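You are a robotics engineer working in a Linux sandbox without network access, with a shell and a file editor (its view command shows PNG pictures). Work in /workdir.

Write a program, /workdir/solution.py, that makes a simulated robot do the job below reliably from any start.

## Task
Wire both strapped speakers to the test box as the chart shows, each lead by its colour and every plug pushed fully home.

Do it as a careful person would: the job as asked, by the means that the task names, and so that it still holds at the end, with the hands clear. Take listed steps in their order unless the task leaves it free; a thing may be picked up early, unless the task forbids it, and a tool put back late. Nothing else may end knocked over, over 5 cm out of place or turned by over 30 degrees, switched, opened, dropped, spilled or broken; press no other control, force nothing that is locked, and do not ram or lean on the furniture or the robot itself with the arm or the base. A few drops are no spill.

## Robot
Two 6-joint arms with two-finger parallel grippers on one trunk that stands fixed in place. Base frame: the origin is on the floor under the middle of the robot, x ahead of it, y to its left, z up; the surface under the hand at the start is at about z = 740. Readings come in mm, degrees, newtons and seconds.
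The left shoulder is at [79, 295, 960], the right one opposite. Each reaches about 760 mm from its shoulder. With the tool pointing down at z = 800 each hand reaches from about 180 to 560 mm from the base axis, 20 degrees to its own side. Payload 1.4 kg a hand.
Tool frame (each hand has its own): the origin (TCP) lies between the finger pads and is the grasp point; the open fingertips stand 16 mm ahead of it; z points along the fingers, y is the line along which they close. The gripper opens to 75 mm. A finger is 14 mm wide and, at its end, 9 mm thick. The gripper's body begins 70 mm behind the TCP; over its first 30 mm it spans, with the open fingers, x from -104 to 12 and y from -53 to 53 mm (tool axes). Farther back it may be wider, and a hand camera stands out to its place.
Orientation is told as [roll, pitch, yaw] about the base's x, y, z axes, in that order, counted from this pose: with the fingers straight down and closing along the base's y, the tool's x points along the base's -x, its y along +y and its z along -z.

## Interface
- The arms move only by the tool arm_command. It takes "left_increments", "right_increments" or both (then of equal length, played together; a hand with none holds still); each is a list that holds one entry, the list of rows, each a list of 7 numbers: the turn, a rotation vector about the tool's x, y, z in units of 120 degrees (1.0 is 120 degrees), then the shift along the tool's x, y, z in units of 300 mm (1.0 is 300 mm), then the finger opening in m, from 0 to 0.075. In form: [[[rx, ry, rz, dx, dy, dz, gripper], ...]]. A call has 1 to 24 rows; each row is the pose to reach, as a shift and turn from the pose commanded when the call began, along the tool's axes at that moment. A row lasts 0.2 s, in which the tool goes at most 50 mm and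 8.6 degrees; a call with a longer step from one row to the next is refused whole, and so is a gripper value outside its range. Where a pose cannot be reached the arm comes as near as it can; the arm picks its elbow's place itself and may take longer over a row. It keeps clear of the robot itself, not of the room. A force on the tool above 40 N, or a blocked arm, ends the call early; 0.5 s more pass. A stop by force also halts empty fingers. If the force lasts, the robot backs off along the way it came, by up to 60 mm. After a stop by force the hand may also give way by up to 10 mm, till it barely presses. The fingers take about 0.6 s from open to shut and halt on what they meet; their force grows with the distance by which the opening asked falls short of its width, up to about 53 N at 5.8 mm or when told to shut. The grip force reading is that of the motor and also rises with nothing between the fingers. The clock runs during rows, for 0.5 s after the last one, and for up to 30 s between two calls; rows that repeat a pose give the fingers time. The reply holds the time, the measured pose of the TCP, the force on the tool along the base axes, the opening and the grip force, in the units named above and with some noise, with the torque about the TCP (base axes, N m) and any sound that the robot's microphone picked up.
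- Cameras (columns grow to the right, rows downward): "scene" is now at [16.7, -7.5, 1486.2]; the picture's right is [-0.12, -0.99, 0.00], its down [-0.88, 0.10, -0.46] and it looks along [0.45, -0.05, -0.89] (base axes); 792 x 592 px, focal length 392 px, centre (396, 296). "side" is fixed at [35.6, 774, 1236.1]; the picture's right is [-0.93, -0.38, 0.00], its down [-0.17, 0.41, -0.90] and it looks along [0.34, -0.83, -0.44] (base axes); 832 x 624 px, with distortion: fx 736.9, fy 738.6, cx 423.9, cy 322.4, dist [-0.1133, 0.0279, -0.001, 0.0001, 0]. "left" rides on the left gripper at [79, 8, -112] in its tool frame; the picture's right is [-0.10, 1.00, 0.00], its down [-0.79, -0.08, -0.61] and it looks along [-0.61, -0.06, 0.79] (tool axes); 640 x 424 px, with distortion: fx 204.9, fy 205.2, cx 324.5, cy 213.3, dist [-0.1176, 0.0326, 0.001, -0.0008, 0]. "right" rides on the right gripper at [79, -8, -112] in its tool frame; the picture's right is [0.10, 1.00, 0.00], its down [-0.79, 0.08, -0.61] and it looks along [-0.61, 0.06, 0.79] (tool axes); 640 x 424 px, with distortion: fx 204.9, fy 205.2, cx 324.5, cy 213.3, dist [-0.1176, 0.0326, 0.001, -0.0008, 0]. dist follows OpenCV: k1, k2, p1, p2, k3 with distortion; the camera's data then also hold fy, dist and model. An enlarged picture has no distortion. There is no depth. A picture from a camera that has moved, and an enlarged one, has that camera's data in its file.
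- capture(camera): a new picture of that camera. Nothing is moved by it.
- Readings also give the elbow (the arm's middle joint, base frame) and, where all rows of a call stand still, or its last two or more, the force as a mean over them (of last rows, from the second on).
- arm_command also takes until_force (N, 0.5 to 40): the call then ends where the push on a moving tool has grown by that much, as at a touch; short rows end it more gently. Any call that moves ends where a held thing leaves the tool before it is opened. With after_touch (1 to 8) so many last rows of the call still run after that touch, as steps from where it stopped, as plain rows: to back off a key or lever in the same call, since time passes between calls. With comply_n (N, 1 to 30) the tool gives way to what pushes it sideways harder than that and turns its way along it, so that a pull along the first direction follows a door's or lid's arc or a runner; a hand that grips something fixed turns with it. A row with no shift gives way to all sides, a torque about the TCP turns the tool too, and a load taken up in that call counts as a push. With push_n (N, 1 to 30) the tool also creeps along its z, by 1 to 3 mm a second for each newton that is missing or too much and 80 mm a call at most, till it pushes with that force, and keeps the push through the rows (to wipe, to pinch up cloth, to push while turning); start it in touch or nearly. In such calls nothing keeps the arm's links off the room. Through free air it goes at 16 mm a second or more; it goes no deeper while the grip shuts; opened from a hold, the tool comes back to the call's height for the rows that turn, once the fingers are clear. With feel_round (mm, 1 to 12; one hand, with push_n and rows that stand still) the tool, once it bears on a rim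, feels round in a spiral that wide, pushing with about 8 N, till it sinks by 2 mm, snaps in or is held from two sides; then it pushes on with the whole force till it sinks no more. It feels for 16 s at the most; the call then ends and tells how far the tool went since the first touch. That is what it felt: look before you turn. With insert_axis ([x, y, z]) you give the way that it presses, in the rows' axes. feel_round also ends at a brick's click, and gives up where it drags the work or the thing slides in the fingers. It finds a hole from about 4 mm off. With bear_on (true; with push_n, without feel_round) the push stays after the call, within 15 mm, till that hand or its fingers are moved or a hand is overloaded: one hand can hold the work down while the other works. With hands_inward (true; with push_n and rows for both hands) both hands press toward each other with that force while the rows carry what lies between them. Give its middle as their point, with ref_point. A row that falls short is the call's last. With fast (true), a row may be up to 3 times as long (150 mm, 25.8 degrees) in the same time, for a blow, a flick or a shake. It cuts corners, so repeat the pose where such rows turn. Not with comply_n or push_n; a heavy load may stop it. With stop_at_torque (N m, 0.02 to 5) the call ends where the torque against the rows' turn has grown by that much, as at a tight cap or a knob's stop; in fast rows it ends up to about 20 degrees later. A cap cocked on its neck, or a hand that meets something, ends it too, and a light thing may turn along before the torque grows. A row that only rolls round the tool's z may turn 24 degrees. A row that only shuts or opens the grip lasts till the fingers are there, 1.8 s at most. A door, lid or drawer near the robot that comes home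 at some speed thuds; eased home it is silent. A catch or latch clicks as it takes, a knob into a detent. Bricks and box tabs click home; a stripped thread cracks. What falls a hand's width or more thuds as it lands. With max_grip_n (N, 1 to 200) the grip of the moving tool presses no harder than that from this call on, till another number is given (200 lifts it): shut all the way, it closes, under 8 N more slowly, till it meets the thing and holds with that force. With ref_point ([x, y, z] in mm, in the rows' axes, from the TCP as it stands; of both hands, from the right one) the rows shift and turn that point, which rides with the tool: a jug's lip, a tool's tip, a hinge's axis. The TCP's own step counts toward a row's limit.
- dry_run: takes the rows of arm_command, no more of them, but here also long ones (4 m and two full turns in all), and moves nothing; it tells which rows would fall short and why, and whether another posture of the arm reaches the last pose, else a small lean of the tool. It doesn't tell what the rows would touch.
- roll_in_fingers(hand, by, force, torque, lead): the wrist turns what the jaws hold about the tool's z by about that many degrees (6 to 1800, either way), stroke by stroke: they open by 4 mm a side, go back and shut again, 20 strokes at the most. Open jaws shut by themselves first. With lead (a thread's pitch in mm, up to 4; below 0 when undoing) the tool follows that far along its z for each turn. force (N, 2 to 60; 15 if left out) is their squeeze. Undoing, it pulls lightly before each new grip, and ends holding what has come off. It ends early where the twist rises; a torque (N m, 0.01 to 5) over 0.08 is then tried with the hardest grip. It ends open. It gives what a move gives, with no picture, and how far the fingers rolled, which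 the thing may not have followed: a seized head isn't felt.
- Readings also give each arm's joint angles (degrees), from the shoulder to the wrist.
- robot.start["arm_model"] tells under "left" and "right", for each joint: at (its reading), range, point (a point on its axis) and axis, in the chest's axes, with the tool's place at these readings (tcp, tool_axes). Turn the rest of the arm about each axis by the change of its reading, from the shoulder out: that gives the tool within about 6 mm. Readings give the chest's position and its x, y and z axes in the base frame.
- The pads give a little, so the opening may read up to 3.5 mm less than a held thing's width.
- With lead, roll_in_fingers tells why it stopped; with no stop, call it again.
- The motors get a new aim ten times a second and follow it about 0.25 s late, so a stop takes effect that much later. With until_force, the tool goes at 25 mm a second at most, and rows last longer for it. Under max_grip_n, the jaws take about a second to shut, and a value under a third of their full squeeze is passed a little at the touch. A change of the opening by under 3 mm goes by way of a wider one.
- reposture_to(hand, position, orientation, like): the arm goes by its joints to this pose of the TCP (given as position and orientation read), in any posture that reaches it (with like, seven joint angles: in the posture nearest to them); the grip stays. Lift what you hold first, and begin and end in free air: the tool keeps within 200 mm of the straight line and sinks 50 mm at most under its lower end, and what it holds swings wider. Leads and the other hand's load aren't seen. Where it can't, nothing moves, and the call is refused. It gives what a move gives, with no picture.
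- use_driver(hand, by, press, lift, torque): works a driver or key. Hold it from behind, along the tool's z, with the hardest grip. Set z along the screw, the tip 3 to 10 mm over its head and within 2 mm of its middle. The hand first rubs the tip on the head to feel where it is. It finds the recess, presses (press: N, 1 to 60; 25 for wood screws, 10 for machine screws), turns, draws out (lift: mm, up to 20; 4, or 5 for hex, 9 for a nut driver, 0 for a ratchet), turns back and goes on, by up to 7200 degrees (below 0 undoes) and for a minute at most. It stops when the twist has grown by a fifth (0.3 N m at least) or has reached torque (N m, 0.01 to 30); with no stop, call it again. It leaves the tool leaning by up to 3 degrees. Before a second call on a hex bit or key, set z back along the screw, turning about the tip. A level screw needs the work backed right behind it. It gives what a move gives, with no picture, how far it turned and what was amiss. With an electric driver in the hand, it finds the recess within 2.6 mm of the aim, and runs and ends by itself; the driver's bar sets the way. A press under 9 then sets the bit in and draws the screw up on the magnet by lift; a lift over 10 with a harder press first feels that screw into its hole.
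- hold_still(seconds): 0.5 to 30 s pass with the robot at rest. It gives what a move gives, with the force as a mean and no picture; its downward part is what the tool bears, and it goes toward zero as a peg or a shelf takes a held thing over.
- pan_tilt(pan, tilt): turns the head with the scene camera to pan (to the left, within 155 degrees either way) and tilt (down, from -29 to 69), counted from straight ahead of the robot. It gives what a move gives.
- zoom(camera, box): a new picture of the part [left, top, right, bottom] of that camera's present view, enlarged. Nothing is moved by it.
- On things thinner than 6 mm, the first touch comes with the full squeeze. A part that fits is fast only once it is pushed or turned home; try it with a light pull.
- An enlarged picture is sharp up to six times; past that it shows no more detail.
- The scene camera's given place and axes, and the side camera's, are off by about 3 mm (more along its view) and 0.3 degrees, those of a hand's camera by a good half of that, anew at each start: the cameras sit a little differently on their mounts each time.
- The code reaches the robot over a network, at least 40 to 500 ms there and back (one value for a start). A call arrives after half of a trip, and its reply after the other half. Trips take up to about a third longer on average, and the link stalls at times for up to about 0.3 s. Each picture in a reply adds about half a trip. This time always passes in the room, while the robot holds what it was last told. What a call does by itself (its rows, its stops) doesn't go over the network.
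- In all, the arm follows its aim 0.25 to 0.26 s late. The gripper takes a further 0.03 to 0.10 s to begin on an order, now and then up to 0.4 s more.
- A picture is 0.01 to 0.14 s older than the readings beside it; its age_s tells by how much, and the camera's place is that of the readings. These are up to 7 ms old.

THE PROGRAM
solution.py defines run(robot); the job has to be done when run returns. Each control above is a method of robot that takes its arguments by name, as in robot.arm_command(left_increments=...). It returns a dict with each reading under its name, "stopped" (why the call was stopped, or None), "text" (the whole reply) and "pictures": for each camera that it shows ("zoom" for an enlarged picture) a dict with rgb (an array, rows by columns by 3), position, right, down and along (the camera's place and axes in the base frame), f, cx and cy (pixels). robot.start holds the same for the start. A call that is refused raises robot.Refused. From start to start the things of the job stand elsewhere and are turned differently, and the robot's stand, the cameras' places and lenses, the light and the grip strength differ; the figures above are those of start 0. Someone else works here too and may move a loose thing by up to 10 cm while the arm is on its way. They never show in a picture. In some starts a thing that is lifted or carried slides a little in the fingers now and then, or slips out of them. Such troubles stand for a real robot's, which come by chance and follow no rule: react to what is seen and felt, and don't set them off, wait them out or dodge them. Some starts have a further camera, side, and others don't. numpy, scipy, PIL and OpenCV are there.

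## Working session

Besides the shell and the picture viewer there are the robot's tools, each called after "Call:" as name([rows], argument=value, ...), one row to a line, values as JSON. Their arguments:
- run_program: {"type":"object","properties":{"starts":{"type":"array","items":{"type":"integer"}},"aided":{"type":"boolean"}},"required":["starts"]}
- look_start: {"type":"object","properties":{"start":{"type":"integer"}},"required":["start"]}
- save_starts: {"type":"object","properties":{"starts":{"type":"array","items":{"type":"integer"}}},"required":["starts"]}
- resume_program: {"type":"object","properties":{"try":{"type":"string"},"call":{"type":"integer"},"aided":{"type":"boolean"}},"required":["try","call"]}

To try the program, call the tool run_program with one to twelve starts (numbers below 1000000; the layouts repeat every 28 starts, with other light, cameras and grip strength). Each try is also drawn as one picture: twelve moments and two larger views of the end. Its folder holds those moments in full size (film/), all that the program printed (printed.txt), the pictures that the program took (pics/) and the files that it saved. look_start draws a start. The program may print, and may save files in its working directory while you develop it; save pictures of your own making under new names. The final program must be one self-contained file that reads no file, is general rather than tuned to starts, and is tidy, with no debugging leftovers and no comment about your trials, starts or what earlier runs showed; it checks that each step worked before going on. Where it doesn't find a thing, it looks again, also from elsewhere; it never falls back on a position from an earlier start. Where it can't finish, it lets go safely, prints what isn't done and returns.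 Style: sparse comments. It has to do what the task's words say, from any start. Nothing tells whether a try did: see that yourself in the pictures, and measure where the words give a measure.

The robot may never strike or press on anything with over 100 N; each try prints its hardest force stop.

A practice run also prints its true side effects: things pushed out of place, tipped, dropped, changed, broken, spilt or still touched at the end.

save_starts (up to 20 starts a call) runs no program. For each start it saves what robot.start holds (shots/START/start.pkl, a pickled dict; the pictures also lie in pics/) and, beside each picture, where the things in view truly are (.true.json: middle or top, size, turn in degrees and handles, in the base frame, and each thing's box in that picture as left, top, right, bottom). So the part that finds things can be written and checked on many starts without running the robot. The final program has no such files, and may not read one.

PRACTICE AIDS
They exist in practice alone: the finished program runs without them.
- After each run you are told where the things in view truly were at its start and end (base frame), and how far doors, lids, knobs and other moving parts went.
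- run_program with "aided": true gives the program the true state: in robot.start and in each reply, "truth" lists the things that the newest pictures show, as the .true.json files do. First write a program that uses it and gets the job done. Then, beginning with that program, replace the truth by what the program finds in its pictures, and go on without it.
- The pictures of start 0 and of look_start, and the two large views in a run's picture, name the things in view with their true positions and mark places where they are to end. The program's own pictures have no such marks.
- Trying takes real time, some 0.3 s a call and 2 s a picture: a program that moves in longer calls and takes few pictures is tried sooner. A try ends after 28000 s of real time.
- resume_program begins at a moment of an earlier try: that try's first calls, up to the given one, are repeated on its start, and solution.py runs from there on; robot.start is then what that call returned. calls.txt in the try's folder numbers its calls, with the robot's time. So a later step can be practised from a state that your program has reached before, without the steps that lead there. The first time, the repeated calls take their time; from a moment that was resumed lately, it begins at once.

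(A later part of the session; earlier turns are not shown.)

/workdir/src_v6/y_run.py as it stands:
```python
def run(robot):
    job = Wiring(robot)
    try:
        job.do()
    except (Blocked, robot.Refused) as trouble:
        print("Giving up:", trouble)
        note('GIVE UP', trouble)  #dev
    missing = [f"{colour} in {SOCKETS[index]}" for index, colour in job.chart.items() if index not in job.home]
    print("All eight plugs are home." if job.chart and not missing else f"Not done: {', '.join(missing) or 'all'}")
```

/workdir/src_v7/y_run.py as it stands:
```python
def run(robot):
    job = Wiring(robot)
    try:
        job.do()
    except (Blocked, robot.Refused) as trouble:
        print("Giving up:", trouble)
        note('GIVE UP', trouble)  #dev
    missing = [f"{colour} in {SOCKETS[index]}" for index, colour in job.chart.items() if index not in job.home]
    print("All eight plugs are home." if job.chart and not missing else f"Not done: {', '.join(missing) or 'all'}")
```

```bash
cd /workdir && sed -n 1,400p src/f_task.py
```

```text
# ---------------------------------------------------------------- the job

CARRY_Z = 838.0
MAX_ROUNDS = 70
HOME_GAP = 1.2
EDGEWISE = 16.8  # A wider grip holds the plug across its diagonal.


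def raised(pose, height):
    return pose.shifted(UP * height)


def at_height(pose, z):
    return raised(pose, z - pose.p[2])


def laying(spot, held):
    """The hand's pose that brings a held plug, or else the fingertips, to just above the table at a spot."""
    pose = spot * held.inverse()
    return raised(pose, TABLE_Z + 3 - min(pose(hand_points(14.0))[:, 2].min(), spot.p[2] - BODY[2]))


def pin_length(index):
    return POWER_PIN if SOCKETS[index].endswith(("V", "DC IN")) else AUDIO_PIN


@dataclass
class Plan:
    """Bring a plug to a socket, or else to a handier spot on the table, or tug its cord to a pose of the hand."""
    colour: str
    plug: Pose
    arm: Arm
    grip: Grip
    handle: Pose
    cost: float
    socket: int = None
    spot: Pose = None
    tug: Pose = None


class Wiring:
    def __init__(self, robot):
        self.robot = robot
        self.troubles = (Blocked, robot.Refused, ValueError, LookupError, QhullError, cv2.error)
        self.arms = [Arm(robot, "left"), Arm(robot, "right")]
        self.chart, self.served, self.home, self.setbacks = {}, {}, set(), []
        self.plan, self.pushed, self.guesses, self.ground = None, [], [], None
        self.colour, self.held = None, None
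        self.head_error = np.zeros(3)
        self.loose, self.laid = {colour: [] for colour in COLOURS}, {colour: [] for colour in COLOURS}

    # ------------------------------------------------------------ looking

    def scene(self, box=None):
        if box is None:
            view = View(self.robot.capture(camera="scene")["pictures"]["scene"])
        else:
            view = View(self.robot.zoom(camera="scene", box=box)["pictures"]["zoom"])
        view.pose = view.pose.shifted(self.head_error)
        return view

    def find_things(self):
        """Find the sockets and read the chart, turning the head if the first look fails."""
        for pan, tilt in ((0, 60), (0, 54), (10, 58), (-10, 58)):
            self.robot.pan_tilt(pan=pan, tilt=tilt)
            self.head, self.head_error = self.scene(), np.zeros(3)
            rough = find_bench(self.scene(self.head.box_around([[350, 470, 740], [350, -470, 740], [700, 0, 800]])))
            fine = rough and refine_bench(rough, [
                self.scene(self.head.box_at(rough.pose([0, y, 0]), 2000 / self.head.f[0])) for y in (0, 250, -270)])
            if fine:
                self.bench, self.head_error = fine
                middle = self.bench.pose([230, 0, 90])
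                view = self.scene(self.head.box_at(middle, 1050 / self.head.f[0]))
                self.chart = read_chart(view, (middle - view.pose.p) @ view.pose.R[:, 2]) or {}
                note('bench', pstr(self.bench.pose), self.bench.along, self.head_error, self.chart)  #dev
            if self.chart:
                return
        raise Blocked("the sockets or the chart weren't found")

    def seated_pose(self, index, gap=0.0):
        return self.bench.pose * Pose([-BODY[0] - gap, self.bench.along[index], 0])

    def shadow(self, plug):
        """Where the head sees a plug against the table."""
        ray = plug.p - self.head.pose.p
        return plug.shifted(ray * (TABLE_Z + BODY[2] - plug.p[2]) / ray[2])

    def survey(self, views, least=0.5):
        """Note which plugs stick in their sockets, which lie loose, and what is in the way."""
        sights = [(view, lead_masks(view)) for view in views]
        self.seated = set()
        for (index, colour), (view, masks) in itertools.product(self.chart.items(), sights[:2]):
            centres = self.seated_pose(index)(grid(np.arange(-11, 4), [-1.5, 0, 1.5], [-2, 0]).reshape(-1, 3))
            if view.inside(view.project(centres), 15).all():
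                likeness = plug_likeness(view, masks[colour], centres, self.bench.pose.R).max()
                if likeness > (0.2 if index in self.home else 0.45):
                    self.seated.add(index)
        self.home &= self.seated
        xs, ys = np.arange(140.0, self.bench.pose.p[0] + 50), np.arange(-560.0, 560.0)
        fronts = [self.shadow(self.seated_pose(index)) for index in range(len(SOCKETS))]
        for colour in COLOURS:
            wanted, known, plugs = len(self.free_sockets(colour)), self.loose[colour], []
            found = [(score + 0.2 * any(plug.gap(other)[0] < 15 for other in known), plug, view)
                     for view, masks in sights if wanted for score, plug in level_plugs(view, masks[colour], xs, ys)]
            self.loose[colour] = plugs
            for score, plug, view in sorted(found, key=lambda entry: -entry[0]):
                on_table = plug.p[0] < self.bench.pose.p[0] - 10 or all(plug.gap(other)[0] > 32 for other in fronts)
                if score > least and on_table and len(plugs) < wanted and all(plug.gap(other)[0] > 12 for other in plugs):
                    pose, share = fit_plug(view, colour, plug, plug, [3, 3, 0.1, 0.1, 0.1, 15], 2.0)
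                    plugs.append(pose if share > 0.4 else plug)
                    if score < 0.7 or share < 0.6: note('weak', colour, pstr(pose), round(score, 2), round(share, 2))  #dev
        self.ground = Ground(self.bench, self.seated, self.loose, sights)
        note('SURVEY seated', sorted(self.seated), 'home', sorted(self.home), ' '.join('%s(%.0f,%.0f|%.0f)' % (c[0], *p.p[:2], heading(p.R[:, 0])) for c in self.loose for p in self.loose[c]))  #dev

    def table_views(self):
        face, middle = self.bench.pose.p[:2]
        return [self.scene(self.head.box_around([[180, y, 740] for y in ys] + [[face + 20, middle, 800]]))
                for ys in ((540, middle - 30), (middle + 30, -540))]

    def hidden_views(self):
        """Pictures from the hands of the strip that the robot's own base hides from the head."""
        views = []
        for arm in self.arms:
            for y in (110, 330):
                self.travel(arm, Pose([300, arm.sign * y, 950], tool(0, -5)))
                views.append(arm.look([220, arm.sign * y, TABLE_Z], 2))
            self.park(arm)
        return views

    def sight(self, arm, reach, least=1, times=1.0):
        """Correct the arm's idea of its pose by the sockets that its camera sees. Returns how many it used.

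        The count is negative if they don't fit what was learnt before.
        """
        ahead = self.bench.pose.inverse()(arm.pose([0, 0, 100]))
        view = arm.look(self.bench.pose([0, 0.7 * ahead[1], 0]), times) if times > 1 else arm.look()
        matches = match_sockets(view, self.bench, reach)
        note('sockets', [int(i) for i, _ in matches])  #dev
        if len(matches) < least:
            return 0
        indices, pixels = zip(*matches)
        fits = arm.learn(view, self.bench.sockets()[list(indices)], np.array(pixels), 0.35 * times)
        return len(matches) if fits else -len(matches)

    def calibrate(self, arm):
        """Look at the sockets from several places. Only a long row of them can't be mistaken at first."""
        arm.opening, seen = 0.0, 0
        for x, y, z, yaw, tilt in 2 * [(-75, 20, 55, -15, 40), (-130, 170, 110, 0, 30), (-120, 60, 60, -50, 30),
                                       (-70, 230, 50, -10, 40), (-70, 90, 50, 0, 40)]:
            pose = self.bench.pose * Pose([x, arm.sign * y, z], tool(arm.sign * yaw, tilt))
            if not seen:
                arm.forget()
            if seen < 20 and arm.reaches(pose) and arm.can_go(pose):
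                self.travel(arm, pose)
                count = self.sight(arm, 25, 2, 1.5) if seen else self.sight(arm, 50, 6, 1.5)
                seen = 0 if count < 0 and seen < 12 else seen + max(count, 0)
        self.park(arm)
        if seen < 12:
            raise Blocked(f"the {arm.side} hand's camera doesn't find the sockets")

    def gap(self, index):
        """How far a seated plug stands off its socket, as the head sees it."""
        view = self.scene(self.head.box_at(self.bench.socket(index), 6))
        flush, fits = self.seated_pose(index), []
        for (gap, reach), roll in itertools.product([(0, 0.6), (1.2, 0.6), (0.5, 1.5), (4, 2), (8, 2)], (0, 30, -30)):
            start = self.seated_pose(index, gap) * Pose(R=frame(0, 0, roll))
            pose, share = fit_plug(view, self.chart[index], start, start, [8, 1, 0.3, 12, 1.5, 3], reach)
            gap = -flush.inverse()(pose.p)[0]
            # Nothing lies deeper than flush: such a fit has taken the socket's ring for the plug's edge.
            fits.append((share + 0.3 * min(gap + 0.3, 0), gap))
        note('GAP', index, np.round([-max(fits)[1], 0], 1), round(max(fits)[0], 2))  #dev
        return max(fits)[1]

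    # ------------------------------------------------------------ planning

    def free_sockets(self, colour):
        return [index for index in self.chart if self.chart[index] == colour and index not in self.seated]

    def servers(self, index):
        """The arms that can push a plug into this socket, the nearer one first."""
        poses = [self.seated_pose(index, gap) * Grip().pose for gap in (55, -3)]
        arms = sorted(self.arms, key=lambda arm: -arm.sign * poses[0].p[1])
        return [arm for arm in arms if arm.reaches(*poses, elbow=30) and arm.can_go(raised(poses[0], 40), *poses)]

    def can_pick(self, arm, plug, grip):
        pose = plug * grip.pose
        return arm.reaches(raised(pose, 100), pose) and arm.can_go(*(raised(pose, z) for z in (100, 65, 30, 0)))

    def failures(self, plug):
        return [plan.grip for plan in self.setbacks if plan.plug.gap(plug)[0] < 25]

    def ways_to_grip(self, colour, plug, grips):
        """The arms and grips that have room at a plug, best first; those like one that failed come later."""
        ground, ways, failed = self.ground, [], self.failures(plug)
        cord, crossed = ground.trace(colour, plug, -min(CORD_PLACES)), ground.crossing(colour, plug, 0, 22) > 0.5
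        for grip in grips:
            if grip.on_cord and grip.ahead not in cord:
                continue
            handle = cord[grip.ahead] * Pose([-grip.ahead, 0, 0]) if grip.on_cord else plug
            pose = handle * grip.pose
            if all(ground.clears(ground.tight, pose, width) for width in [grip.opening] + [4] * grip.on_cord):
                cost = grip.cost + ground.clutter([handle], grip)[0] * (0.7 if grip.rise and not crossed else 2.0)
                cost += 3 * ground.crossing(colour, handle, grip.ahead, 16)
                cost += (1.2 + 2 * len(failed)) * (not ground.clears(ground.roomy, pose, grip.opening))
                cost += sum(0.3 * ((grip == other) + (grip.ahead == other.ahead) + (grip.on_cord == other.on_cord))
                            for other in failed)
                yaw = wrap(heading(handle.R[:, 0]) + grip.swing)
                ways += [(cost + max(arm.sign * yaw - 20, 0) / 100, arm, grip, handle) for arm in self.arms]
        ways.sort(key=lambda way: way[0])
        poses = [handle * grip.pose for _, _, grip, handle in ways] or [plug]
        reach = {arm: arm.reach(poses) for arm in self.arms}
        return [way for k, way in enumerate(ways) if reach[way[1]][k]]

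    def covered(self, plug, start, end):
        """How many other loose plugs a cord between these points would lie on or next to."""
        line = np.linspace(start, end, 16)
        return sum(np.exp(-((line - other.p)[:, :2] ** 2).sum(1).min() / 40 ** 2)
                   for other in sum(self.loose.values(), []) if other.gap(plug)[0] > 5)

    def upset(self, colour, plug, place):
        """How much the cord would drag at other leads' loose plugs as this plug is taken to a place."""
        cord = np.r_[self.ground.cords[colour], [plug.p[:2], plug([-60, 0, 0])[:2]]]
        pull = max(np.linalg.norm(place[:2] - cord.mean(0)) - np.linalg.norm(plug.p[:2] - cord.mean(0)), 0)
        swept = cv2.convexHull(np.float32(np.r_[cord, [place[:2]]]))
        gaps = [-cv2.pointPolygonTest(swept, tuple(other.p[:2]), True)
                for lead, others in self.loose.items() if lead != colour for other in others]
        return (0.2 + pull / 150) * np.exp(-(np.maximum(gaps, 0) / (25 + pull / 15)) ** 2).sum()

    def harm(self, colour, plug, index):
        """How much harder the other loose plugs would be to get at once this one sits in that socket."""
        foot = self.seated_pose(index, 80).p
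        return self.upset(colour, plug, foot) + self.covered(plug, self.bench.socket(index), foot)

    def spots(self, colour, plug, takers):
        """Places to lay a plug down, best first: each one's cost and the poses in which it may come to rest there."""
        ground, face, tail = self.ground, self.bench.pose.p[0], plug([-150, 0, 0])
        around = grid(np.arange(-30, 35, 3), np.arange(-30, 31, 3), 0).reshape(-1, 3)
        costs, options = [], []
        for x, y in itertools.product(np.arange(face - 85, max(face - 235, 240), -15), range(-260, 261, 20)):
            place = np.array([x, y, TABLE_Z + BODY[2]])
            cost = (self.covered(plug, tail, place) + 0.6 * self.upset(colour, plug, place) + 0.2 * (x > face - 110)
                    + 0.04 * ground.at(ground.litter, place + around).sum() + np.linalg.norm(place - plug.p) / 300
                    + max((plug.p - place) @ plug.R[:, 0] - 30, 0) / 60 + max(min(plug.p[0], face - 130) - x, 0) / 150
                    + sum(np.exp(-(np.linalg.norm(place - spot.p) / 60) ** 2) for spot in self.laid[colour]))
            for yaw in range(-90, 91, 15):
                # Once let go, the plug swings part of the way into line with its cord and slides back a little.
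                strain = wrap(heading(place - tail) - yaw)
                if abs(strain) < 135:
                    costs.append(cost + abs(strain) / 200)
                    options.append([Pose(place - back * unit(place - tail), frame(yaw + share * strain))
                                    for share, back in ((0, 0), (0.3, 0), (0.65, 20))])
        ups = [pose * Grip().pose for poses in options for pose in poses[1:]]
        handy = np.max([taker.reach(ups, elbow=25).reshape(-1, 2).sum(1) for taker in takers], 0)
        costs += 1.5 * ground.clutter([poses[1] for poses in options], Grip()) + np.array([4, 1, 0])[handy]
        return [(costs[k], options[k]) for k in np.argsort(costs)]

    def over_spot(self, spot, held):
        """Where the hand begins to lay a plug down. One that dangles is laid out by drawing the hand back."""
        dangle = max(np.linalg.norm(held.p) - 45, 0)
        return at_height(spot * held.inverse(), CARRY_Z - 15 + 0.6 * dangle).shifted(dangle * spot.R[:, 0])

    def find_spot(self, arm, held, spots, takers):
        """The best spot where arm can lay a plug down and, if it may be, a taker can pick it up; its cost first."""
        downs, best, tried = [laying(poses[0], held) for _, poses in spots], (np.inf, None), 0
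        for (cost, poses), down in itertools.compress(zip(spots, downs), arm.reach(downs)):
            if cost >= best[0] or tried == 40:
                break
            if not all(self.ground.clears(self.ground.roomy, pose, 34)
                       for pose in (down, poses[1] * Grip().pose, poses[2] * Grip().pose)):
                continue
            over = self.over_spot(poses[0], held)
            if arm.reaches(over) and arm.can_go(over, over.toward(down, 0.5), down):
                tried += 1
                cost += min(sum(1.5 * (not self.can_pick(taker, pose, Grip())) for pose in poses[1:]) for taker in takers)
                best = min(best, (cost, poses[0]), key=lambda entry: entry[0])
        return best

    def sockets_for(self, colour, plug):
        """A plug's free sockets, the best first; one that the lead's other plug could go straight to is left to it."""
        others = [other for other in self.loose[colour] if other is not plug]
        return sorted(self.free_sockets(colour), key=lambda index: self.harm(colour, plug, index) + 0.7 * any(
            arm.reaches(other * Grip().pose) for other in others for arm in self.served[index]))

    def plan_for(self, colour, plug, grips=GRIPS):
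        sockets, hopeless, spots = self.sockets_for(colour, plug), set(), None
        for cost, arm, grip, handle in self.ways_to_grip(colour, plug, grips):
            kind = (arm, grip.tilt, grip.swing == 180, grip.on_cord and grip.ahead)
            if kind in hopeless or not self.can_pick(arm, handle, grip):
                continue
            note('  way', round(cost, 2), grip, arm.side)  #dev
            for index in sockets if grip.fits_socket else []:
                for server in self.served[index]:
                    if server is arm or self.can_pick(server, plug, grip):
                        cost = 0.4 * cost + self.harm(colour, plug, index)
                        return Plan(colour, plug, server, grip, handle, cost, socket=index)
            takers = self.served[sockets[0]]
            spots = spots or self.spots(colour, plug, takers)
            toll, spot = self.find_spot(arm, grip.held, spots, takers)
            if spot:
                cost = 0.3 * (cost + toll) + self.harm(colour, plug, sockets[0])
                return Plan(colour, plug, arm, grip, handle, cost, spot=spot)
            hopeless.add(kind)
        return None

    def other_ends(self, colour, plug):
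        ends = [self.seated_pose(index) for index in self.seated if self.chart[index] == colour]
        return ends + [other for other in self.loose[colour] if other is not plug]

    def tug_aims(self, colour, plug, length):
        """Places for a hand that pulls a plug by this length of cord, best first, with their costs."""
        face = self.bench.pose.p[0]
        aims = grid(np.arange(face - 90, 240, -25), np.arange(-360, 361, 30), TABLE_Z + np.array([50, 110, 170]))
        aims = aims.reshape(-1, 3)
        for end in self.other_ends(colour, plug):
            aims = aims[np.linalg.norm(aims - end([-30, 0, 0]), axis=1) < LEAD_LENGTH - length - 70]
        away, trail = (plug.p - aims)[:, :2], length - 15 - 0.75 * (aims[:, 2] - TABLE_Z)
        distance = np.linalg.norm(away, axis=1)
        rests = aims[:, :2] + unit(away) * trail[:, None]
        outside = np.linalg.norm(rests - np.clip(rests, [270, -250], [face - 130, 250]), axis=1)
        litter = self.ground.at(ndimage.uniform_filter(self.ground.litter, 30), rests[None])[0] if len(aims) else 0
        costs = outside / 30 + 8 * litter + distance / 400 + (aims[:, 2] - TABLE_Z) / 300 + length / 200
        return [(costs[k], aims[k]) for k in np.argsort(costs) if 30 < trail[k] < distance[k] - 40]

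    def plan_tug(self, colour, plug):
        """Pinch a cord wherever there is room and pull its plug, which is hard to get at, into the open."""
        ground, best = self.ground, None
        far = [(LEAD_LENGTH + place, pose) for end in self.other_ends(colour, plug)
               for place, pose in ground.trace(colour, self.shadow(end), 520).items()]
        near = [(-place, pose) for place, pose in ground.trace(colour, plug, 400).items()
                if all(np.linalg.norm(pose.p - other.p) > 6 for _, other in far)]
        pinches = [(length, pose) for length, pose in near + far if length < LEAD_LENGTH - 150]
        options = [(self.tug_aims(colour, plug, length), pose * Pose([34, 0, 0])) for length, pose in pinches[::3]]
        for aims, stand_in in sorted([option for option in options if option[0]], key=lambda option: option[0][0][0]):
            if best and aims[0][0] + 1.3 > best.cost:
                break
            for cost, arm, grip, handle in self.ways_to_grip(colour, stand_in, PINCHES)[:6]:
                cost += sum(plan.handle.gap(handle)[0] < 40 for plan in self.setbacks)
                if (best and cost + aims[0][0] > best.cost) or not self.can_pick(arm, handle, grip):
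                    continue
                yaw = arm.sign * np.clip(arm.sign * wrap(heading(handle.R[:, 0]) + grip.swing), -70, 0)
                for toll, aim in aims[:25]:
                    high = Pose(aim, tool(yaw, 23))
                    low = at_height(high, TABLE_Z + 28)
                    if ground.clears(ground.roomy, low, 30) and arm.reaches(high, low) and arm.can_go(high, low):
                        if not best or cost + toll < best.cost:
                            best = Plan(colour, plug, arm, grip, handle, cost + toll, tug=high)
                        break
        return best and replace(best, cost=0.3 * best.cost)

    def rank(self, colour, plug):
        """Plugs near the devices come first, as their cords will stay clear of the others."""
        depth = self.bench.pose.p[0] - plug.p[0]
        return (depth / 70 - (depth < 85) - 0.7 * any(plug.gap(spot)[0] < 60 for spot in self.laid[colour])
                + 0.5 * self.ground.crossing(colour, plug, -6, 20) + 0.5 * len(self.failures(plug)))

    def choose(self):
        """The plan that is easiest and does the least harm."""
        queue = [(self.rank(colour, plug), min(self.harm(colour, plug, index) for index in self.free_sockets(colour)),
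                  colour, plug) for colour, plugs in self.loose.items() for plug in plugs]
        best = (np.inf, None)
        for rank, harm, colour, plug in sorted(queue, key=lambda entry: entry[0] + entry[1]):
            if rank + harm + 0.12 > best[0]:
                break
            first, second = (self.plan_for, self.plan_tug)[::-1 if len(self.failures(plug)) > 2 else 1]
            plan = first(colour, plug) or second(colour, plug)
            if plan: note('  option', colour, pstr(plug), '%.2f %.2f %.2f' % (rank, harm, plan.cost), plan.socket, plan.spot and pstr(plan.spot))  #dev
            if plan and rank + plan.cost < best[0]:
                best = (rank + plan.cost, plan)
        return best[1]

    def plan_for_lost(self):
        """Follow the cord of a plug that can't be seen to where it passes out of sight, and pull it from there."""
        for attempt, colour in itertools.product(range(3), COLOURS):
            if len(self.loose[colour]) < len(self.free_sockets(colour)):
                ends = [self.shadow(end) for end in self.other_ends(colour, None)]
                cord = self.ground.trace(colour, ends[0], 610) if ends and not attempt else {}
                if len(cord) > 35:
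                    guess = cord[min(cord)] * Pose([-30, 0, 0], frame(180))
                else:
                    guess = self.ground.cord_end(colour, [plug.p for plug in ends + self.guesses[-2:]])
                    self.guesses.append(guess)
                note('GUESS', colour, pstr(guess), len(cord))  #dev
                plan = self.plan_tug(colour, guess)
                if plan:
                    return plan
        return None

    # ------------------------------------------------------------ handling

    def travel(self, arm, target):
        """Cross free air by a way that keeps the hand above all things and off the robot."""
        def headroom(pose):
            return self.ground.headroom(self.ground.tight, pose, 34) if self.ground else pose.p[2] - 860

        least = min(headroom(arm.pose), headroom(target), 60) - 8
        for floor in (least, min(least, 12)):
            for path in arm.paths_to(target):
                if all(headroom(arm.pose_at(q)) > floor for q in path) and arm.may_follow(path):
                    arm.follow(path)
                    return
```

```bash
cd /workdir && sed -n 400,740p src/f_task.py; cat src/y_run.py
```

```text
                    return
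                note('  path refused')  #dev
        raise Blocked(f"the {arm.side} arm finds no way")

    def carry(self, arm, target):
        self.travel(arm, target)
        distance, angle = arm.pose.gap(target)
        if distance > 20 or angle > 8:
            raise Blocked(f"a cord holds the {arm.side} hand back")

    def park(self, arm):
        """Bring the hand to its place beside the table, first moving it a little if it is low or stuck."""
        rest = Pose([270, arm.sign * 450, 1000], tool(0, 12))
        for k, shift in enumerate(([0, 0, 70], [30, 0, 50], [-30, 0, 50], [0, 40 * arm.sign, 30])):
            try:
                if k or arm.pose.p[2] < TABLE_Z + 85:
                    arm.go(arm.pose.shifted(shift))
                if arm.pose.gap(rest)[0] > 30:
                    self.travel(arm, rest)
                if not arm.aim_known:
                    arm.relax()
                return
            except self.troubles as trouble:
                print("Parking:", trouble)
                note('TROUBLE parking', trouble)  #dev

    def find_again(self, arm, colour, track, times, reach):
        """Find a plug with the hand's camera, near where it should be. False if it isn't seen."""
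        plug = track.pose
        view, span = arm.look(plug.p, times), np.arange(-reach - 12.0, reach + 12.0)
        found = level_plugs(view, lead_masks(view)[colour], plug.p[0] + span, plug.p[1] + span, plug.p[2],
                            heading(plug.R[:, 0]) + np.arange(-30, 31, 10))
        for score, start in sorted(found, key=lambda entry: entry[1].gap(plug)[0] / 30 - entry[0]) + [(0, plug)]:
            pose, share = fit_lying(view, colour, start, [5, 5, 3, 3, 3, 12], 2.5)
            note('plug', pstr(plug.inverse() * pose), round(share, 2), round(float(score), 2))  #dev
            if share + max(score, 0.2) > 0.75 and pose.gap(plug)[0] < reach:
                track.add(view, pose)
                return True
        return False

    def take_plug(self, arm, colour, plug, grip):
        """Lower the hand to a plug and shut it. Returns the plug's pose in the hand."""
        arm.opening, track = grip.opening, Track(raised(plug, 1))
        self.colour, self.held = colour, grip.held
        self.travel(arm, raised(plug * grip.pose, 100))
        if not self.find_again(arm, colour, track, 2.5, 20):
            raise Blocked(f"the {colour} plug isn't where it was")
        arm.go(raised(track.pose * grip.pose, 30), pace=15)
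        self.find_again(arm, colour, track, 4, 8)
        arm.settle(raised(track.pose * grip.pose, 15), 1.2)
        floor, leeway = -np.inf, [1.5, 2.0, 1.5] if grip.tilt > 40 else [3.0, 2.5, 3.0]
        for _ in range(3):
            goal = track.pose * grip.pose
            if arm.lower(at_height(goal, max(goal.p[2], floor))):
                arm.relax()
                floor = arm.pose.p[2] + 0.5
            view = arm.look(track.pose.p, 5)
            pose, share = fit_lying(view, colour, track.pose, [1.5, 3, 2, 3, 3, 4], 3)
            if share > 0.45:
                track.add(view, pose)
            miss = (arm.pose * grip.pose.inverse()).inverse()(track.pose.p)
            note('plug low', miss, pstr((arm.pose * grip.pose.inverse()).inverse() * pose), round(share, 2))  #dev
            if grip.rise - miss[2] > 9:
                raise Blocked(f"the fingers don't get down to the {colour} plug")
            if np.all(np.abs(miss * [1, 1, floor < 0]) < leeway):
                break
        else:
            arm.relax(UP)
        arm.shut(22.0)
        if not (10.0 < arm.width < 14.8 or EDGEWISE < arm.width < 18.8):
            raise Blocked(f"the fingers shut to {arm.width} mm, not on the {colour} plug")
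        return grip.held * Pose(miss * [1, 0, 1])

    def take_cord(self, arm, colour, handle, grip):
        """Pinch a cord a little behind its plug. Returns the plug's pose in the hand if the cord were straight."""
        arm.opening, place = grip.opening, handle * Pose([grip.ahead, 0, 0])
        self.colour, self.held = colour, grip.held
        hand = Pose([-grip.ahead, 0, 0]) * grip.pose
        self.travel(arm, raised(place * hand, 100))
        for times, height in ((2.5, 40), (4, 15)):
            view = arm.look(place.p, times)
            place = fit_cord(view, lead_masks(view)[colour], place)
            if not place:
                raise Blocked(f"the {colour} cord isn't where it was")
            arm.settle(raised(place * hand, height), 1.2)
        arm.lower(raised(place * hand, 2), beyond=8)
        arm.shut(10.0)
        if not 0.4 < arm.width < 6.8:
            raise Blocked(f"the fingers shut to {arm.width} mm, not on the {colour} cord")
        return grip.held

    def is_snared(self, arm, plan):
        plug = arm.pose * self.held
        return not plan.grip.on_cord and snared(arm.look(plug.p, 4.5), plan.colour, plug)

    def draw_clear(self, arm, plan):
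        """Slide what the hand has taken out from under a cord that lies across it, behind or ahead of the fingers."""
        if self.is_snared(arm, plan):
            way = 55 * (plan.handle.R @ frame(plan.grip.swing))[:, 0]
        elif self.ground.crossing(plan.colour, plan.plug, 4, 26) > 0.5:
            way = -35 * plan.handle.R[:, 0]
        else:
            return
        drawn = raised(arm.pose, 4).shifted(way)
        note('DRAW', way.round(), self.ground.clears(self.ground.roomy, drawn.shifted(0.3 * way), 14))  #dev
        if self.ground.clears(self.ground.roomy, drawn.shifted(0.3 * way), 14):
            if arm.reaches(drawn, raised(drawn, 65)) and arm.can_go(drawn, raised(drawn, 65)):
                arm.go(raised(arm.pose, 4), drawn, pace=10)

    def lift(self, arm):
        high = raised(arm.pose, 65)
        clear = high.shifted([np.clip(high.p[0], 250, self.bench.pose.p[0] - 85) - high.p[0], 0, 0])
        arm.go(raised(arm.pose, 25), clear if arm.reaches(clear) else high, pace=20)

    def put_down(self, arm, held, spot):
        pose = laying(spot, held)
        self.travel(arm, self.over_spot(spot, held))
        arm.go(raised(pose, 12), pace=20)
        arm.lower(pose, beyond=4)
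        arm.release(21)
        self.laid[self.colour].append(spot)
        arm.go(raised(pose, 25), raised(pose, 75), pace=20)

    def tug(self, arm, high):
        """Pull a pinched cord to this pose of the hand, and lay it down there."""
        arm.go(at_height(arm.pose, max(TABLE_Z + 70, high.p[2] - 60)), pace=20)
        self.travel(arm, high)
        arm.go(at_height(high, TABLE_Z + 28), pace=20)
        arm.grip(30.0)
        arm.go(at_height(high, TABLE_Z + 100), pace=20)

    def check_hold(self, arm, colour, held):
        """Look at the plug in the fingers. Returns its pose there, as it may have slid."""
        roll = Pose(R=frame(0, 0, 45 * (arm.width > EDGEWISE)))
        expected = arm.pose * held * roll
        view = arm.look(expected.p, 4.5)
        pose, share = fit_plug(view, colour, expected, expected, [0.3, 2, 2, 0.7, 2, 0.7], 2)
        note('held', pstr(Grip().held.inverse() * arm.pose.inverse() * pose), round(share, 2))  #dev
        if share < 0.54:
            starts = [expected.nudged([0, 0, z, 0, pitch, 0]) for z in (0, -4, 4, -8) for pitch in (0, -10, 10)]
            fits = [fit_plug(view, colour, start, expected, [0.3, 2, 6, 0.7, 12, 0.7], 2.5) for start in starts]
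            pose, share = max([(pose, share)] + fits, key=lambda fit: fit[1] - fit[0].gap(pose)[1] / 90)
            note('SLID', pstr(Grip().held.inverse() * arm.pose.inverse() * pose), round(share, 2))  #dev
        held = arm.pose.inverse() * pose * roll.inverse()
        fingers = held.inverse()(hand_points(14.0))
        if share < 0.4 or held.gap(Grip().held)[1] > 13 or fingers[fingers[:, 2] < 55, 0].max() > BODY[0] + 3:
            raise Blocked(f"the {colour} plug has shifted in the fingers")
        return held

    def tip_off(self, arm, held):
        """Point a held plug downward for a moment, so that a cord on its pin slides off."""
        level = at_height(arm.pose, CARRY_Z).shifted([-60, 0, 0])
        arm.go(level, level * held * Pose(R=frame(0, -62)) * held.inverse(), level)

    def plug_in(self, arm, colour, held, index):
        """Bring a held plug's pin into its socket and push it home."""
        socket, length = Pose(self.bench.socket(index), self.bench.pose.R), BODY[0] + pin_length(index)

        def hand(depth, y=0.0, z=0.0):
            return socket * Pose([depth - length, y, z]) * held.inverse()

        def tip():
            return socket.inverse()((arm.pose * held)([length, 0, 0]))

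        self.carry(arm, at_height(hand(-40), CARRY_Z))
        arm.go(hand(-40))
        self.sight(arm, 20)
        for attempt, offset in enumerate([(0, 0), (0, 0), (0, 2), (0, -2), (2, 0), (-2, 0)]):
            if attempt < 2:
                arm.go(hand(-34, 0, -10))
                self.sight(arm, 10)
                view = arm.look(socket.p, 5)
                if not attempt and draped(view, arm.pose * held):
                    note('TROUBLE draped')  #dev
                    self.tip_off(arm, held)
                    continue
                disc = fit_disc(view, socket.p, socket.R, DISC_SIGN[index], least=0.4)
                note('disc', disc and (disc[0] - socket.p, disc[1]))  #dev
                if disc:
                    socket = Pose(disc[0], socket.R)
                arm.go(hand(-20, *offset), pace=8)
            arm.go(hand(-12, *offset), pace=4)
            self.sight(arm, 10)
            held = self.check_hold(arm, colour, held)
            for depth in (-7, -3, -3, -3):
                if tip()[0] < -5 or np.linalg.norm(tip()[1:] - offset) > 0.9:
                    arm.go(hand(depth, *offset), pace=2)
            for depth in (-0.5, 2, 4):
                arm.go(hand(depth, *offset), pace=2)
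                note('tip', tip())  #dev
            if self.push_home(arm, held, socket, index):
                return
            arm.go(hand(-12, *tip()[1:]), pace=4)
            if attempt > 1 and held.gap(Grip().held)[1] > 5:
                break
        raise Blocked(f"the {colour} plug doesn't enter {SOCKETS[index]}")

    def push_home(self, arm, held, socket, index):
        """Push harder by steps till the plug snaps in, and let go. False, still holding, if it doesn't enter."""
        axis, pin = socket.R[:, 0], pin_length(index)

        def tip():
            return (arm.pose * held)([BODY[0] + pin, 0, 0])

        def depth():
            return (tip() - socket.p) @ axis

        arm.heard, braced = "", 0.0
        for force in (2.5, 5, 7.5, 8, 11, 14, 16):
            snapped = "snap" in arm.heard
            if force < 8:
                level = Pose(tip() - axis * (BODY[0] + pin), socket.R) * held.inverse()
                stopped = arm.press(level, tip(), axis * (force - braced))
            else:
                stopped = arm.push(tip(), axis, force, force - braced)
            braced = 0.0 if stopped else force
            note('push', force, socket.inverse()(tip()), arm.heard)  #dev
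            missed = depth() < {7.5: 3.5, 8: 6.5, 11: 8.0, 16: pin + 0.5}.get(force, -np.inf)
            if missed or stopped or ("snap" in arm.heard and force > (8 if snapped else 11)):
                break
        arm.relax(-axis * braced * (0.25 if missed else 0.08))
        if "snap" in arm.heard:
            self.home.add(index)
        elif missed or stopped:
            return False
        self.laid[self.chart[index]].clear()
        self.let_go(arm)
        return True

    def let_go(self, arm):
        arm.grip(26.0)
        pose, back = arm.pose, -self.bench.pose.R[:, 0]
        arm.go(pose.shifted(15 * back + 25 * UP), pose.shifted(40 * back + 70 * UP))

    def push_again(self, index, gap):
        """Take a plug that sticks out of its socket by its back and push it home."""
        arm, socket = self.served[index][0], Pose(self.bench.socket(index), self.bench.pose.R)
        held = self.take_plug(arm, self.chart[index], self.seated_pose(index, gap), Grip(tilt=54, opening=26))
        if not self.push_home(arm, held, socket, index):
            self.let_go(arm)

    def pull_out(self, index, gap):
        """Unplug what doesn't go home, tip off any cord caught on its pin, and lay it down for a new start."""
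        arm, grip = self.served[index][0], Grip(tilt=54, opening=26)
        self.held = self.take_plug(arm, self.chart[index], self.seated_pose(index, gap), grip)
        arm.go(arm.pose.shifted(-50 * self.bench.pose.R[:, 0]), pace=3)
        self.tip_off(arm, self.held)
        raise Blocked(f"the plug in {SOCKETS[index]} didn't go home")

    def carry_out(self, plan):
        arm, take = plan.arm, self.take_cord if plan.grip.on_cord else self.take_plug
        self.held = take(arm, plan.colour, plan.handle, plan.grip)
        if plan.tug:
            self.tug(arm, plan.tug)
            return
        self.draw_clear(arm, plan)
        picked = arm.pose * self.held
        self.lift(arm)
        if self.is_snared(arm, plan):
            self.put_down(arm, self.held, picked)
            raise Blocked(f"another lead hung on the {plan.colour} plug")
        if plan.spot:
            self.put_down(arm, self.held, plan.spot)
        else:
            self.plug_in(arm, plan.colour, self.held, plan.socket)

    def recover(self, arm):
        """After trouble: lay down what the hand still carries, and open it."""
        if self.held and arm.opening == 0 and 1.2 < arm.width < 19 and arm.pose.p[2] > TABLE_Z + 35:
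            try:
                near = max(arm.pose.p[0] - self.bench.pose.p[0] + 85, 0)
                arm.go(arm.pose.shifted([-near, 0, 0]), pace=10)
                spots = self.spots(self.colour, arm.pose * self.held, [arm])
                spot = self.find_spot(arm, self.held, spots, [arm])[1]
                if not spot:
                    raise Blocked("there is no free spot")
                self.put_down(arm, self.held, spot)
            except self.troubles as trouble:
                print("Laying the plug down where it is:", trouble)
                note('TROUBLE recovering', trouble)  #dev
                arm.lower(at_height(arm.pose, TABLE_Z + 24))
        if arm.opening == 0:
            arm.release(12)

    # ------------------------------------------------------------ the whole job

    def next_step(self):
        """Look at the table and do the next thing. False when there is nothing more to do."""
        views = self.table_views()
        self.survey(views)
        for index in sorted(self.seated - self.home):
            gap = self.gap(index)
            if gap < HOME_GAP and index in self.pushed:
                self.home.add(index)
            elif self.pushed.count(index) < 5:
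                self.pushed.append(index)
                mend = self.pull_out if self.pushed.count(index) == 3 and gap > 2.5 else self.push_again
                mend(index, max(gap, 0))
                return True
        if self.seated == set(self.chart):
            proud = {index for index in self.home if self.pushed.count(index) < 5
                     and self.gap(index) > (HOME_GAP if index in self.pushed else 0.6 * HOME_GAP)}
            self.home -= proud
            return bool(proud)
        self.plan = self.choose()
        if not self.plan:
            self.survey(views + self.hidden_views(), least=0.3)
            self.plan = self.choose() or self.plan_for_lost()
        if self.plan:
            plan = self.plan; note('PLAN', plan.colour, pstr(plan.plug), plan.arm.side, plan.grip, plan.socket, plan.spot and pstr(plan.spot), plan.tug and ('TUG', plan.handle([-34, 0, 0])[:2].round(), plan.tug.p.round()))  #dev
            self.carry_out(self.plan)
        return bool(self.plan)

    def prepare(self):
        for arm in self.arms:
            self.park(arm)
        self.find_things()
        self.ground = Ground(self.bench, set(), self.loose, [])
        for arm in self.arms:
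            self.calibrate(arm)
        self.served = {index: self.servers(index) for index in self.chart}
        note('served', {i: [a.side for a in v] for i, v in self.served.items()})  #dev

    def do(self):
        for _ in range(MAX_ROUNDS):
            self.plan = None
            try:
                if not self.served:
                    self.prepare()
                if not self.next_step():
                    return
            except self.troubles as trouble:
                print("Trying again:", trouble)
                note('TROUBLE', trouble, '' if isinstance(trouble, Blocked) else 'CRASH ' + traceback.format_exc())  #dev
                self.setbacks += [self.plan] if self.plan else []
                for arm in self.arms:
                    self.recover(arm)
            for arm in self.arms:
                self.park(arm)


def run(robot):
    job = Wiring(robot)
    try:
        job.do()
    except job.troubles as trouble:
        print("Giving up:", trouble)
        note('GIVE UP', trouble)  #dev
    missing = [f"{colour} in {SOCKETS[index]}" for index, colour in job.chart.items() if index not in job.home]
    print("All eight plugs are home." if job.chart and not missing else f"Not done: {', '.join(missing) or 'all'}")
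```

```bash
cd /workdir && cat src/d_arm.py; cat t36.py; cat hv.py
```

```text
# ---------------------------------------------------------------- arms

JOINTS = [0, 1, 3, 4, 5, 6]
STICTION = np.array([0.2, 0.6, 0.42, 0.4, 0.35, 0.3])
STIFFNESS = np.array([80.0, 80.0, 80.0, 10.0, 10.0, 10.0]) * 1000
# How far the readings may be off: joint zeros, joint play, the wrist's seat, the base, sag.
ZEROS, PLAY, SEAT, BASE, SAG = slice(0, 6), slice(6, 12), slice(12, 18), slice(18, 21), slice(21, 23)
ERROR_SIZES = np.r_[[0.7, 1.5, 1.2, 1.8, 1.8, 1.8], [0.12, 0.08, 0.08, 0.15, 0.25, 0.25],
                    [2.5] * 3, [0.25] * 3, [5.0] * 3, [0.6, 0.4]]


class Blocked(Exception):
    """A move couldn't be made as planned."""


def tool(yaw, tilt):
    """Axes of a hand that faces yaw, its fingers raised by tilt from straight down."""
    return frame(yaw, tilt) @ TOOL_DOWN


class Chain:
    """Kinematics of one arm."""

    def __init__(self, model, chest):
        self.home = np.array(model["at"])[JOINTS]
        self.limits = np.array(model["range"])[JOINTS].T
        self.points = chest(np.array(model["point"])[JOINTS])
        self.axes = unit(np.array(model["axis"], float)[JOINTS]) @ chest.R.T
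        self.tip = chest * Pose(model["tcp"], Rotation.from_matrix(np.array(model["tool_axes"]).T).as_matrix())

    def links(self, q):
        pose, points, axes = Pose(), [], []
        for point, axis, angle in zip(self.points, self.axes, q - self.home):
            points.append(pose(point))
            axes.append(pose.R @ axis)
            swing = turn(axis * angle)
            pose = pose * Pose(point - swing @ point, swing)
        return pose * self.tip, np.array(points), np.array(axes)

    def forward(self, q, errors=None):
        pose, points, axes = self.links(q)
        if errors is not None:
            bent = q + errors[ZEROS] + errors[PLAY]
            bent[1:3] += errors[SAG] * (np.cross(UP, points[5] - points[1:3]) * axes[1:3]).sum(1) / 300
            pose = self.links(bent)[0].nudged(errors[SEAT]).shifted(errors[BASE])
        return pose, np.r_[np.cross(axes, pose.p - points).T, 200 * axes.T]

    def solve(self, target, q, errors=None, margin=0.0):
        """The joint angles that come nearest to a pose, and by how many mm they miss it."""
        tried = []
        for _ in range(40):
            pose, slopes = self.forward(q, errors)
            miss = np.r_[target.p - pose.p, 200 * np.radians(turn_vector(target.R @ pose.R.T))]
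            tried.append((q, np.linalg.norm(miss)))
            step = np.degrees(np.linalg.solve(slopes.T @ slopes + 30 * np.eye(6), slopes.T @ miss))
            q = np.clip(q + step * 25 / max(25, np.abs(step).max()), self.limits[0] + margin, self.limits[1] - margin)
            if np.abs(q - tried[-1][0]).max() < 0.002:
                break
        return min(tried, key=lambda entry: entry[1])

    def allows(self, poses, zeros, elbow):
        """For many poses at once: whether the joints reach each, with the elbow bent by that much at least."""
        places, axes = np.array([pose.p for pose in poses]), np.array([pose.R for pose in poses])
        low, high = self.limits[0] + zeros + 3, self.limits[1] + zeros - 3
        low[2], high[2] = elbow, 168
        q = np.tile(self.home, (len(poses), 1))
        for _ in range(18):
            R, p, lines = np.tile(np.eye(3), (len(q), 1, 1)), np.zeros((len(q), 3)), []
            for point, axis, angles in zip(self.points, self.axes, (q - self.home).T):
                lines.append((p + R @ point, R @ axis))
                R = R @ Rotation.from_rotvec(np.outer(angles, axis), degrees=True).as_matrix()
                p = lines[-1][0] - R @ point
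            tip, twist = p + R @ self.tip.p, Rotation.from_matrix(axes @ (R @ self.tip.R).transpose(0, 2, 1))
            miss = np.c_[places - tip, 200 * twist.as_rotvec()]
            slopes = np.stack([np.c_[np.cross(axis, tip - point), 200 * axis] for point, axis in lines], 1)
            step = np.degrees(np.linalg.solve(slopes @ slopes.transpose(0, 2, 1) + 30 * np.eye(6),
                                              slopes @ miss[..., None])[..., 0])
            q = np.clip(q + step * 25 / np.maximum(25, np.abs(step).max(1, keepdims=True)), low, high)
        return np.linalg.norm(miss, axis=1) < 1.0


class Arm:
    """One arm, moved in true poses: what its camera sees corrects its readings."""

    def __init__(self, robot, side):
        self.robot, self.side = robot, side
        self.sign = 1 if side == "left" else -1
        start = robot.start
        self.chain = Chain(start["arm_model"][side], Pose(start["chest position"], np.array(start["chest axes"]).T))
        self.forget()
        self.heard, self.aim_known = "", True
        self.read(start)
        self.aim, self.q_seen, self.opening = self.reading, self.q, self.width
        self.lens = View(start["pictures"][side]) if side in start["pictures"] else self.picture()
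        self.mount = self.reading.inverse() * self.lens.pose

    def forget(self):
        self.errors, self.doubt = np.zeros(len(ERROR_SIZES)), np.diag(ERROR_SIZES ** 2)

    def read(self, reply):
        turned = Rotation.from_euler("xyz", reply[self.side + "_orientation"], degrees=True).as_matrix()
        self.reading = Pose(reply[self.side + "_position"], turned @ TOOL_DOWN)
        self.angles = [float(angle) for angle in reply[self.side + "_joint angles"]]
        self.q = self.chain.solve(self.reading, np.array(self.angles)[JOINTS])[0]
        self.width, self.force = reply[self.side + "_width"], reply[self.side + "_ft_force"]
        self.heard += reply.get("heard", "")

    def pose_at(self, q):
        return self.chain.forward(q, self.errors)[0]

    @property
    def pose(self):
        return self.pose_at(self.q)

    def angles_for(self, pose, near):
        return self.chain.solve(pose, near, self.errors, margin=1.5)

    def reach(self, poses, elbow=15.0):
        return self.chain.allows(poses, self.errors[ZEROS], elbow)

    def reaches(self, *poses, elbow=15.0):
        return self.reach(poses, elbow).all()

    def may_follow(self, path):
        """Whether the robot lets the arm pass through these joint angles."""
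        aims = [self.chain.forward(q)[0] for q in path[::-(len(path) // 24 + 1)][::-1]]
        return "fall short" not in self.robot.dry_run(**self.rows(aims))["text"]

    def can_go(self, *poses):
        """Whether the arm keeps clear of the robot's own body at these poses, with a little to spare."""
        return self.may_follow([self.angles_for(pose.shifted([-6, 0, 0]), self.chain.home)[0] for pose in poses])

    def rows(self, aims):
        rows, twist = [], np.zeros(3)
        for step in (self.aim.inverse() * aim for aim in aims):
            short = turn_vector(step.R)
            twist = min(short, short - 360 * unit(short + 1e-9), key=lambda way: np.linalg.norm(way - twist))
            rows.append([*map(float, twist / 120), *map(float, step.p / 300), min(self.opening, 75.0) / 1000])
        return {self.side + "_increments": [rows]}

    def command(self, aims, **options):
        """Send the tool through these commanded poses in one call. Returns why it stopped, if it did."""
        reply = self.robot.arm_command(**self.rows(aims), **options)
        self.read(reply)
        trouble = reply["stopped"] or ("out of reach" if "out of reach" in reply["text"] else None)
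        self.aim = self.reading if trouble else aims[-1]
        self.aim_known &= not (trouble or "push_n" in options)
        note_move(self, reply, options)  #dev
        return trouble

    def relax(self, shift=(0, 0, 0)):
        """Take all load off the joints and make the commanded pose known again."""
        target = self.reading.shifted(shift)
        orientation = Rotation.from_matrix(target.R @ TOOL_DOWN).as_euler("xyz", degrees=True)
        try:
            reply = self.robot.reposture_to(hand=self.side, position=target.p.tolist(),
                                            orientation=orientation.tolist(), like=self.angles)
        except self.robot.Refused:
            self.command(self.steps(self.aim, target))
            return
        self.read(reply)
        self.aim, self.aim_known = self.reading if reply["stopped"] else target, True
        note_move(self, reply, 'relax')  #dev

    @staticmethod
    def steps(first, last):
        count = int(max(np.divide(first.gap(last), (48.0, 8.3)))) + 1
        return [first.toward(last, k / count) for k in range(1, count + 1)]

    def follow(self, path):
        """Move through these joint angles, leading each joint by its friction."""
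        aims, lead = [self.aim], self.chain.solve(self.aim, self.q)[0] - self.q
        for before, q in zip([self.q, *path], path):
            lead = np.clip(lead + 4 * (q - before), np.minimum(-STICTION, lead), np.maximum(STICTION, lead))
            aims += self.steps(aims[-1], self.chain.forward(np.clip(q + lead, *self.chain.limits))[0])
        for first in range(1, len(aims), 24):
            trouble = self.command(aims[first:first + 24])
            if trouble:
                raise Blocked(f"the {self.side} arm was stopped: {trouble}")

    def go(self, *targets, pace=30.0):
        """Move in straight lines, pace mm a row."""
        path = [self.q]
        for first, last in zip((self.pose, *targets), targets):
            count = int(max(np.divide(first.gap(last), (pace, 5.5)))) + 1
            for k in range(1, count + 1):
                q, miss = self.angles_for(first.toward(last, k / count), path[-1])
                if miss > 10:
                    raise Blocked(f"the {self.side} arm's joints don't go that far")
                path.append(q)
        self.follow(path[1:])

    def paths_to(self, target):
        """Ways to a far pose, in joint angles: a straight one, bowed ones, and a plain swing of the joints."""
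        start, (end, miss) = self.pose, self.angles_for(target, self.chain.home)
        if miss > 10:
            return
        count = int(max(start.gap(target)[0] / 35, np.abs(end - self.q).max() / 6)) + 1
        shares = np.arange(1, count + 1) / count
        swing = self.q + np.outer(shares, end - self.q)
        for bow in ([0, 0, 0], [0, 0, 60], [50, 0, 0], [80, 0, 80], [-50, 0, 0]):
            places = start.p + np.outer(shares, target.p - start.p) + np.outer(np.sin(np.pi * shares), bow)
            path, misses = zip(*[self.angles_for(Pose(p, self.pose_at(q).R), q) for p, q in zip(places, swing)])
            if max(misses) < miss + 3:
                yield path
        yield swing

    def bracing(self, point, force):
        """How far each soft joint must be led to bear a force at point without giving way."""
        pose, slopes = self.chain.forward(self.q, self.errors)
        return np.degrees(np.r_[force, np.cross(point - pose.p, force) / 200] @ slopes / STIFFNESS)

    def press(self, target, point, force):
        """Step toward target and add a light force at point."""
        step = self.chain.solve(target, self.q, self.errors)[0] - self.q + self.bracing(point, force)
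        q = self.chain.solve(self.aim, self.q)[0]
        parts = int(np.abs(step).max() / 1.5) + 1
        return self.command([self.chain.forward(q + step * (k + 1) / parts)[0] for k in range(parts)])

    def push(self, point, axis, force, added):
        """Creep along axis till the push is force; the joints are braced for what is added."""
        q, step = self.chain.solve(self.aim, self.q)[0], self.bracing(point, axis * added)
        axis = self.reading.R @ self.pose.R.T @ axis
        aims = [self.chain.forward(q + step * min(1, k / 5))[0] for k in range(1, 17)]
        aims = [aim.shifted(axis * ((self.aim.p - aim.p) @ axis)) for aim in aims]
        return self.command(aims, push_n=force, insert_axis=(axis @ self.aim.R).tolist())

    def settle(self, target, within=0.7, tries=3):
        for _ in range(tries):
            distance, angle = self.pose.gap(target)
            if distance < within and angle < within:
                break
            self.go(target)

    def lower(self, target, beyond=0):
        """Go down to target, and on by up to beyond; stop where something bears. True if so."""
        for depth in range(0, beyond + 1, 2):
            goal = target.shifted(-UP * depth)
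            try:
                self.go(goal, pace=3)
            except Blocked:
                return True
            if self.force[2] > 9 and self.pose.p[2] > goal.p[2] + 1:
                return True
        return False

    def grip(self, opening, force=200):
        self.opening = opening
        if self.command([self.aim] * 3, max_grip_n=force):
            self.command([self.aim] * 3, max_grip_n=force)

    def shut(self, widest):
        """Close gently, and squeeze only once the fingers have come together as far as they should."""
        if self.force[2] > 13:
            self.relax()
        for _ in range(2):
            self.grip(0.0, force=7)
            note('gentle', self.width)  #dev
            if self.width < widest:
                self.grip(0.0)
                return
            self.relax(UP)
        raise Blocked("something stops the fingers")

    def release(self, more):
        """Open the fingers by so much, once they no longer bear on anything."""
        self.relax(2.5 * UP)
        self.grip(self.width + more)

    def picture(self, box=None):
        if box is None:
            return View(self.robot.capture(camera=self.side)["pictures"][self.side])
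        return View(self.robot.zoom(camera=self.side, box=box)["pictures"]["zoom"])

    def look(self, point=None, times=1.0):
        """A picture from the hand, enlarged about a point if one is given, with its true pose."""
        self.lens.pose = self.pose * self.mount
        view = self.picture(None if point is None else self.lens.box_at(point, times))
        view.pose = self.pose * self.mount
        return view

    def learn(self, view, points, pixels, noise):
        """Update the arm's errors from known points in its newest picture (a Kalman step), if they fit."""
        keep = np.ones(len(self.errors))
        keep[PLAY] = np.exp(-np.abs(self.q - self.q_seen) / 3)
        expected = self.errors * keep
        doubt = self.doubt * np.outer(keep, keep) + np.diag((1 - keep ** 2) * ERROR_SIZES ** 2)
        root = np.linalg.cholesky(doubt)

        def misses(step):
            view.pose = self.chain.forward(self.q, expected + root @ step)[0] * self.mount
            miss = (view.project(points) - pixels) / np.reshape(noise, (-1, 1))
            return np.r_[(miss / (1 + (miss ** 2).sum(1, keepdims=True) / 9) ** 0.25).ravel(), step]

        fit = least_squares(misses, np.zeros(len(expected)), method="lm", max_nfev=600)
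        fits = 2 * fit.cost < 25 + 3 * len(points)
        if fits:
            self.errors, self.q_seen = expected + root @ fit.x, self.q
            self.doubt = root @ np.linalg.inv(fit.jac.T @ fit.jac) @ root.T
        note("learn", len(points), "cost %.1f" % (2 * fit.cost), "step %.1f" % (fit.x @ fit.x), fits or 'REJECTED', self.errors.round(1))  #dev
        return fits


exec(open('hv.py').read())
def ypr(P): return Rotation.from_matrix(P.R).as_euler('ZYX',degrees=True)*[1,-1,1]
ims=[]
for p,x,y,yaw in [(237,305.8,-211.8,-56),(240,310.6,-217.4,-47),(243,310.6,-217.4,-47),(244,312,-220,-47),(245,312,-220,-50),(254,367.3,-116.1,-33),(255,367.3,-116.1,-33),(256,367.3,-116.1,-33),(265,302.6,-212.3,-54),(276,242.8,-188.3,-81),(279,249.4,-196.3,-86),(282,249.4,-196.3,-86)]:
    v=hand_view('028_start181',p); st=Pose([x,y,748],frame(yaw)); fits=[]; t=time.time()
    for pitch,dz in ((0,0),(-20,4.5),(-35,10),(-50,15)):
        s=(st*Pose(R=frame(0,pitch))).shifted(UP*dz)
        a=fit_plug(v,'green',s,s,[5,5,3,8,8,12],4); fits.append(a)
    best=max(fits,key=lambda f:f[1])
    print(p,' '.join('%.2f(%.0f)'%(f[1],ypr(f[0])[1]) for f in fits),best[0].p.round(1),ypr(best[0]).round())
    ims.append(lab(drawplug(v,best[0],size=260),p))
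cv2.imwrite('viz/a.png',mont(ims,6,260))
__name__='x'
exec(open('t17.py').read())
def hand_view(run,p):
    d=rundir(run); start=pickle.load(open(d+'/rec.pkl','rb'))[0]; last=None
    for l in open(d+'/log.txt'):
        m=re.match(r'\[\d+ p(\d+)\]\s+mv (\w) \[(.*?)\] ypr\[(.*?)\]',l)
        if m and int(m[1])<p: last=m
    side={'l':'left','r':'right'}[last[2]]; y=np.array(last[4].split(),float)
    pose=Pose(np.array(last[3].split(),float),frame(*y)@TOOL_DOWN)
    rd=Pose(start[side+'_position'],Rotation.from_euler('xyz',start[side+'_orientation'],degrees=True).as_matrix()@TOOL_DOWN)
    pic=dict(start['pictures'][side]); pic['rgb']=np.zeros((4,4,3),np.uint8)
    v=view_of(run,p); v.pose=pose*rd.inverse()*View(pic).pose
    return v
```

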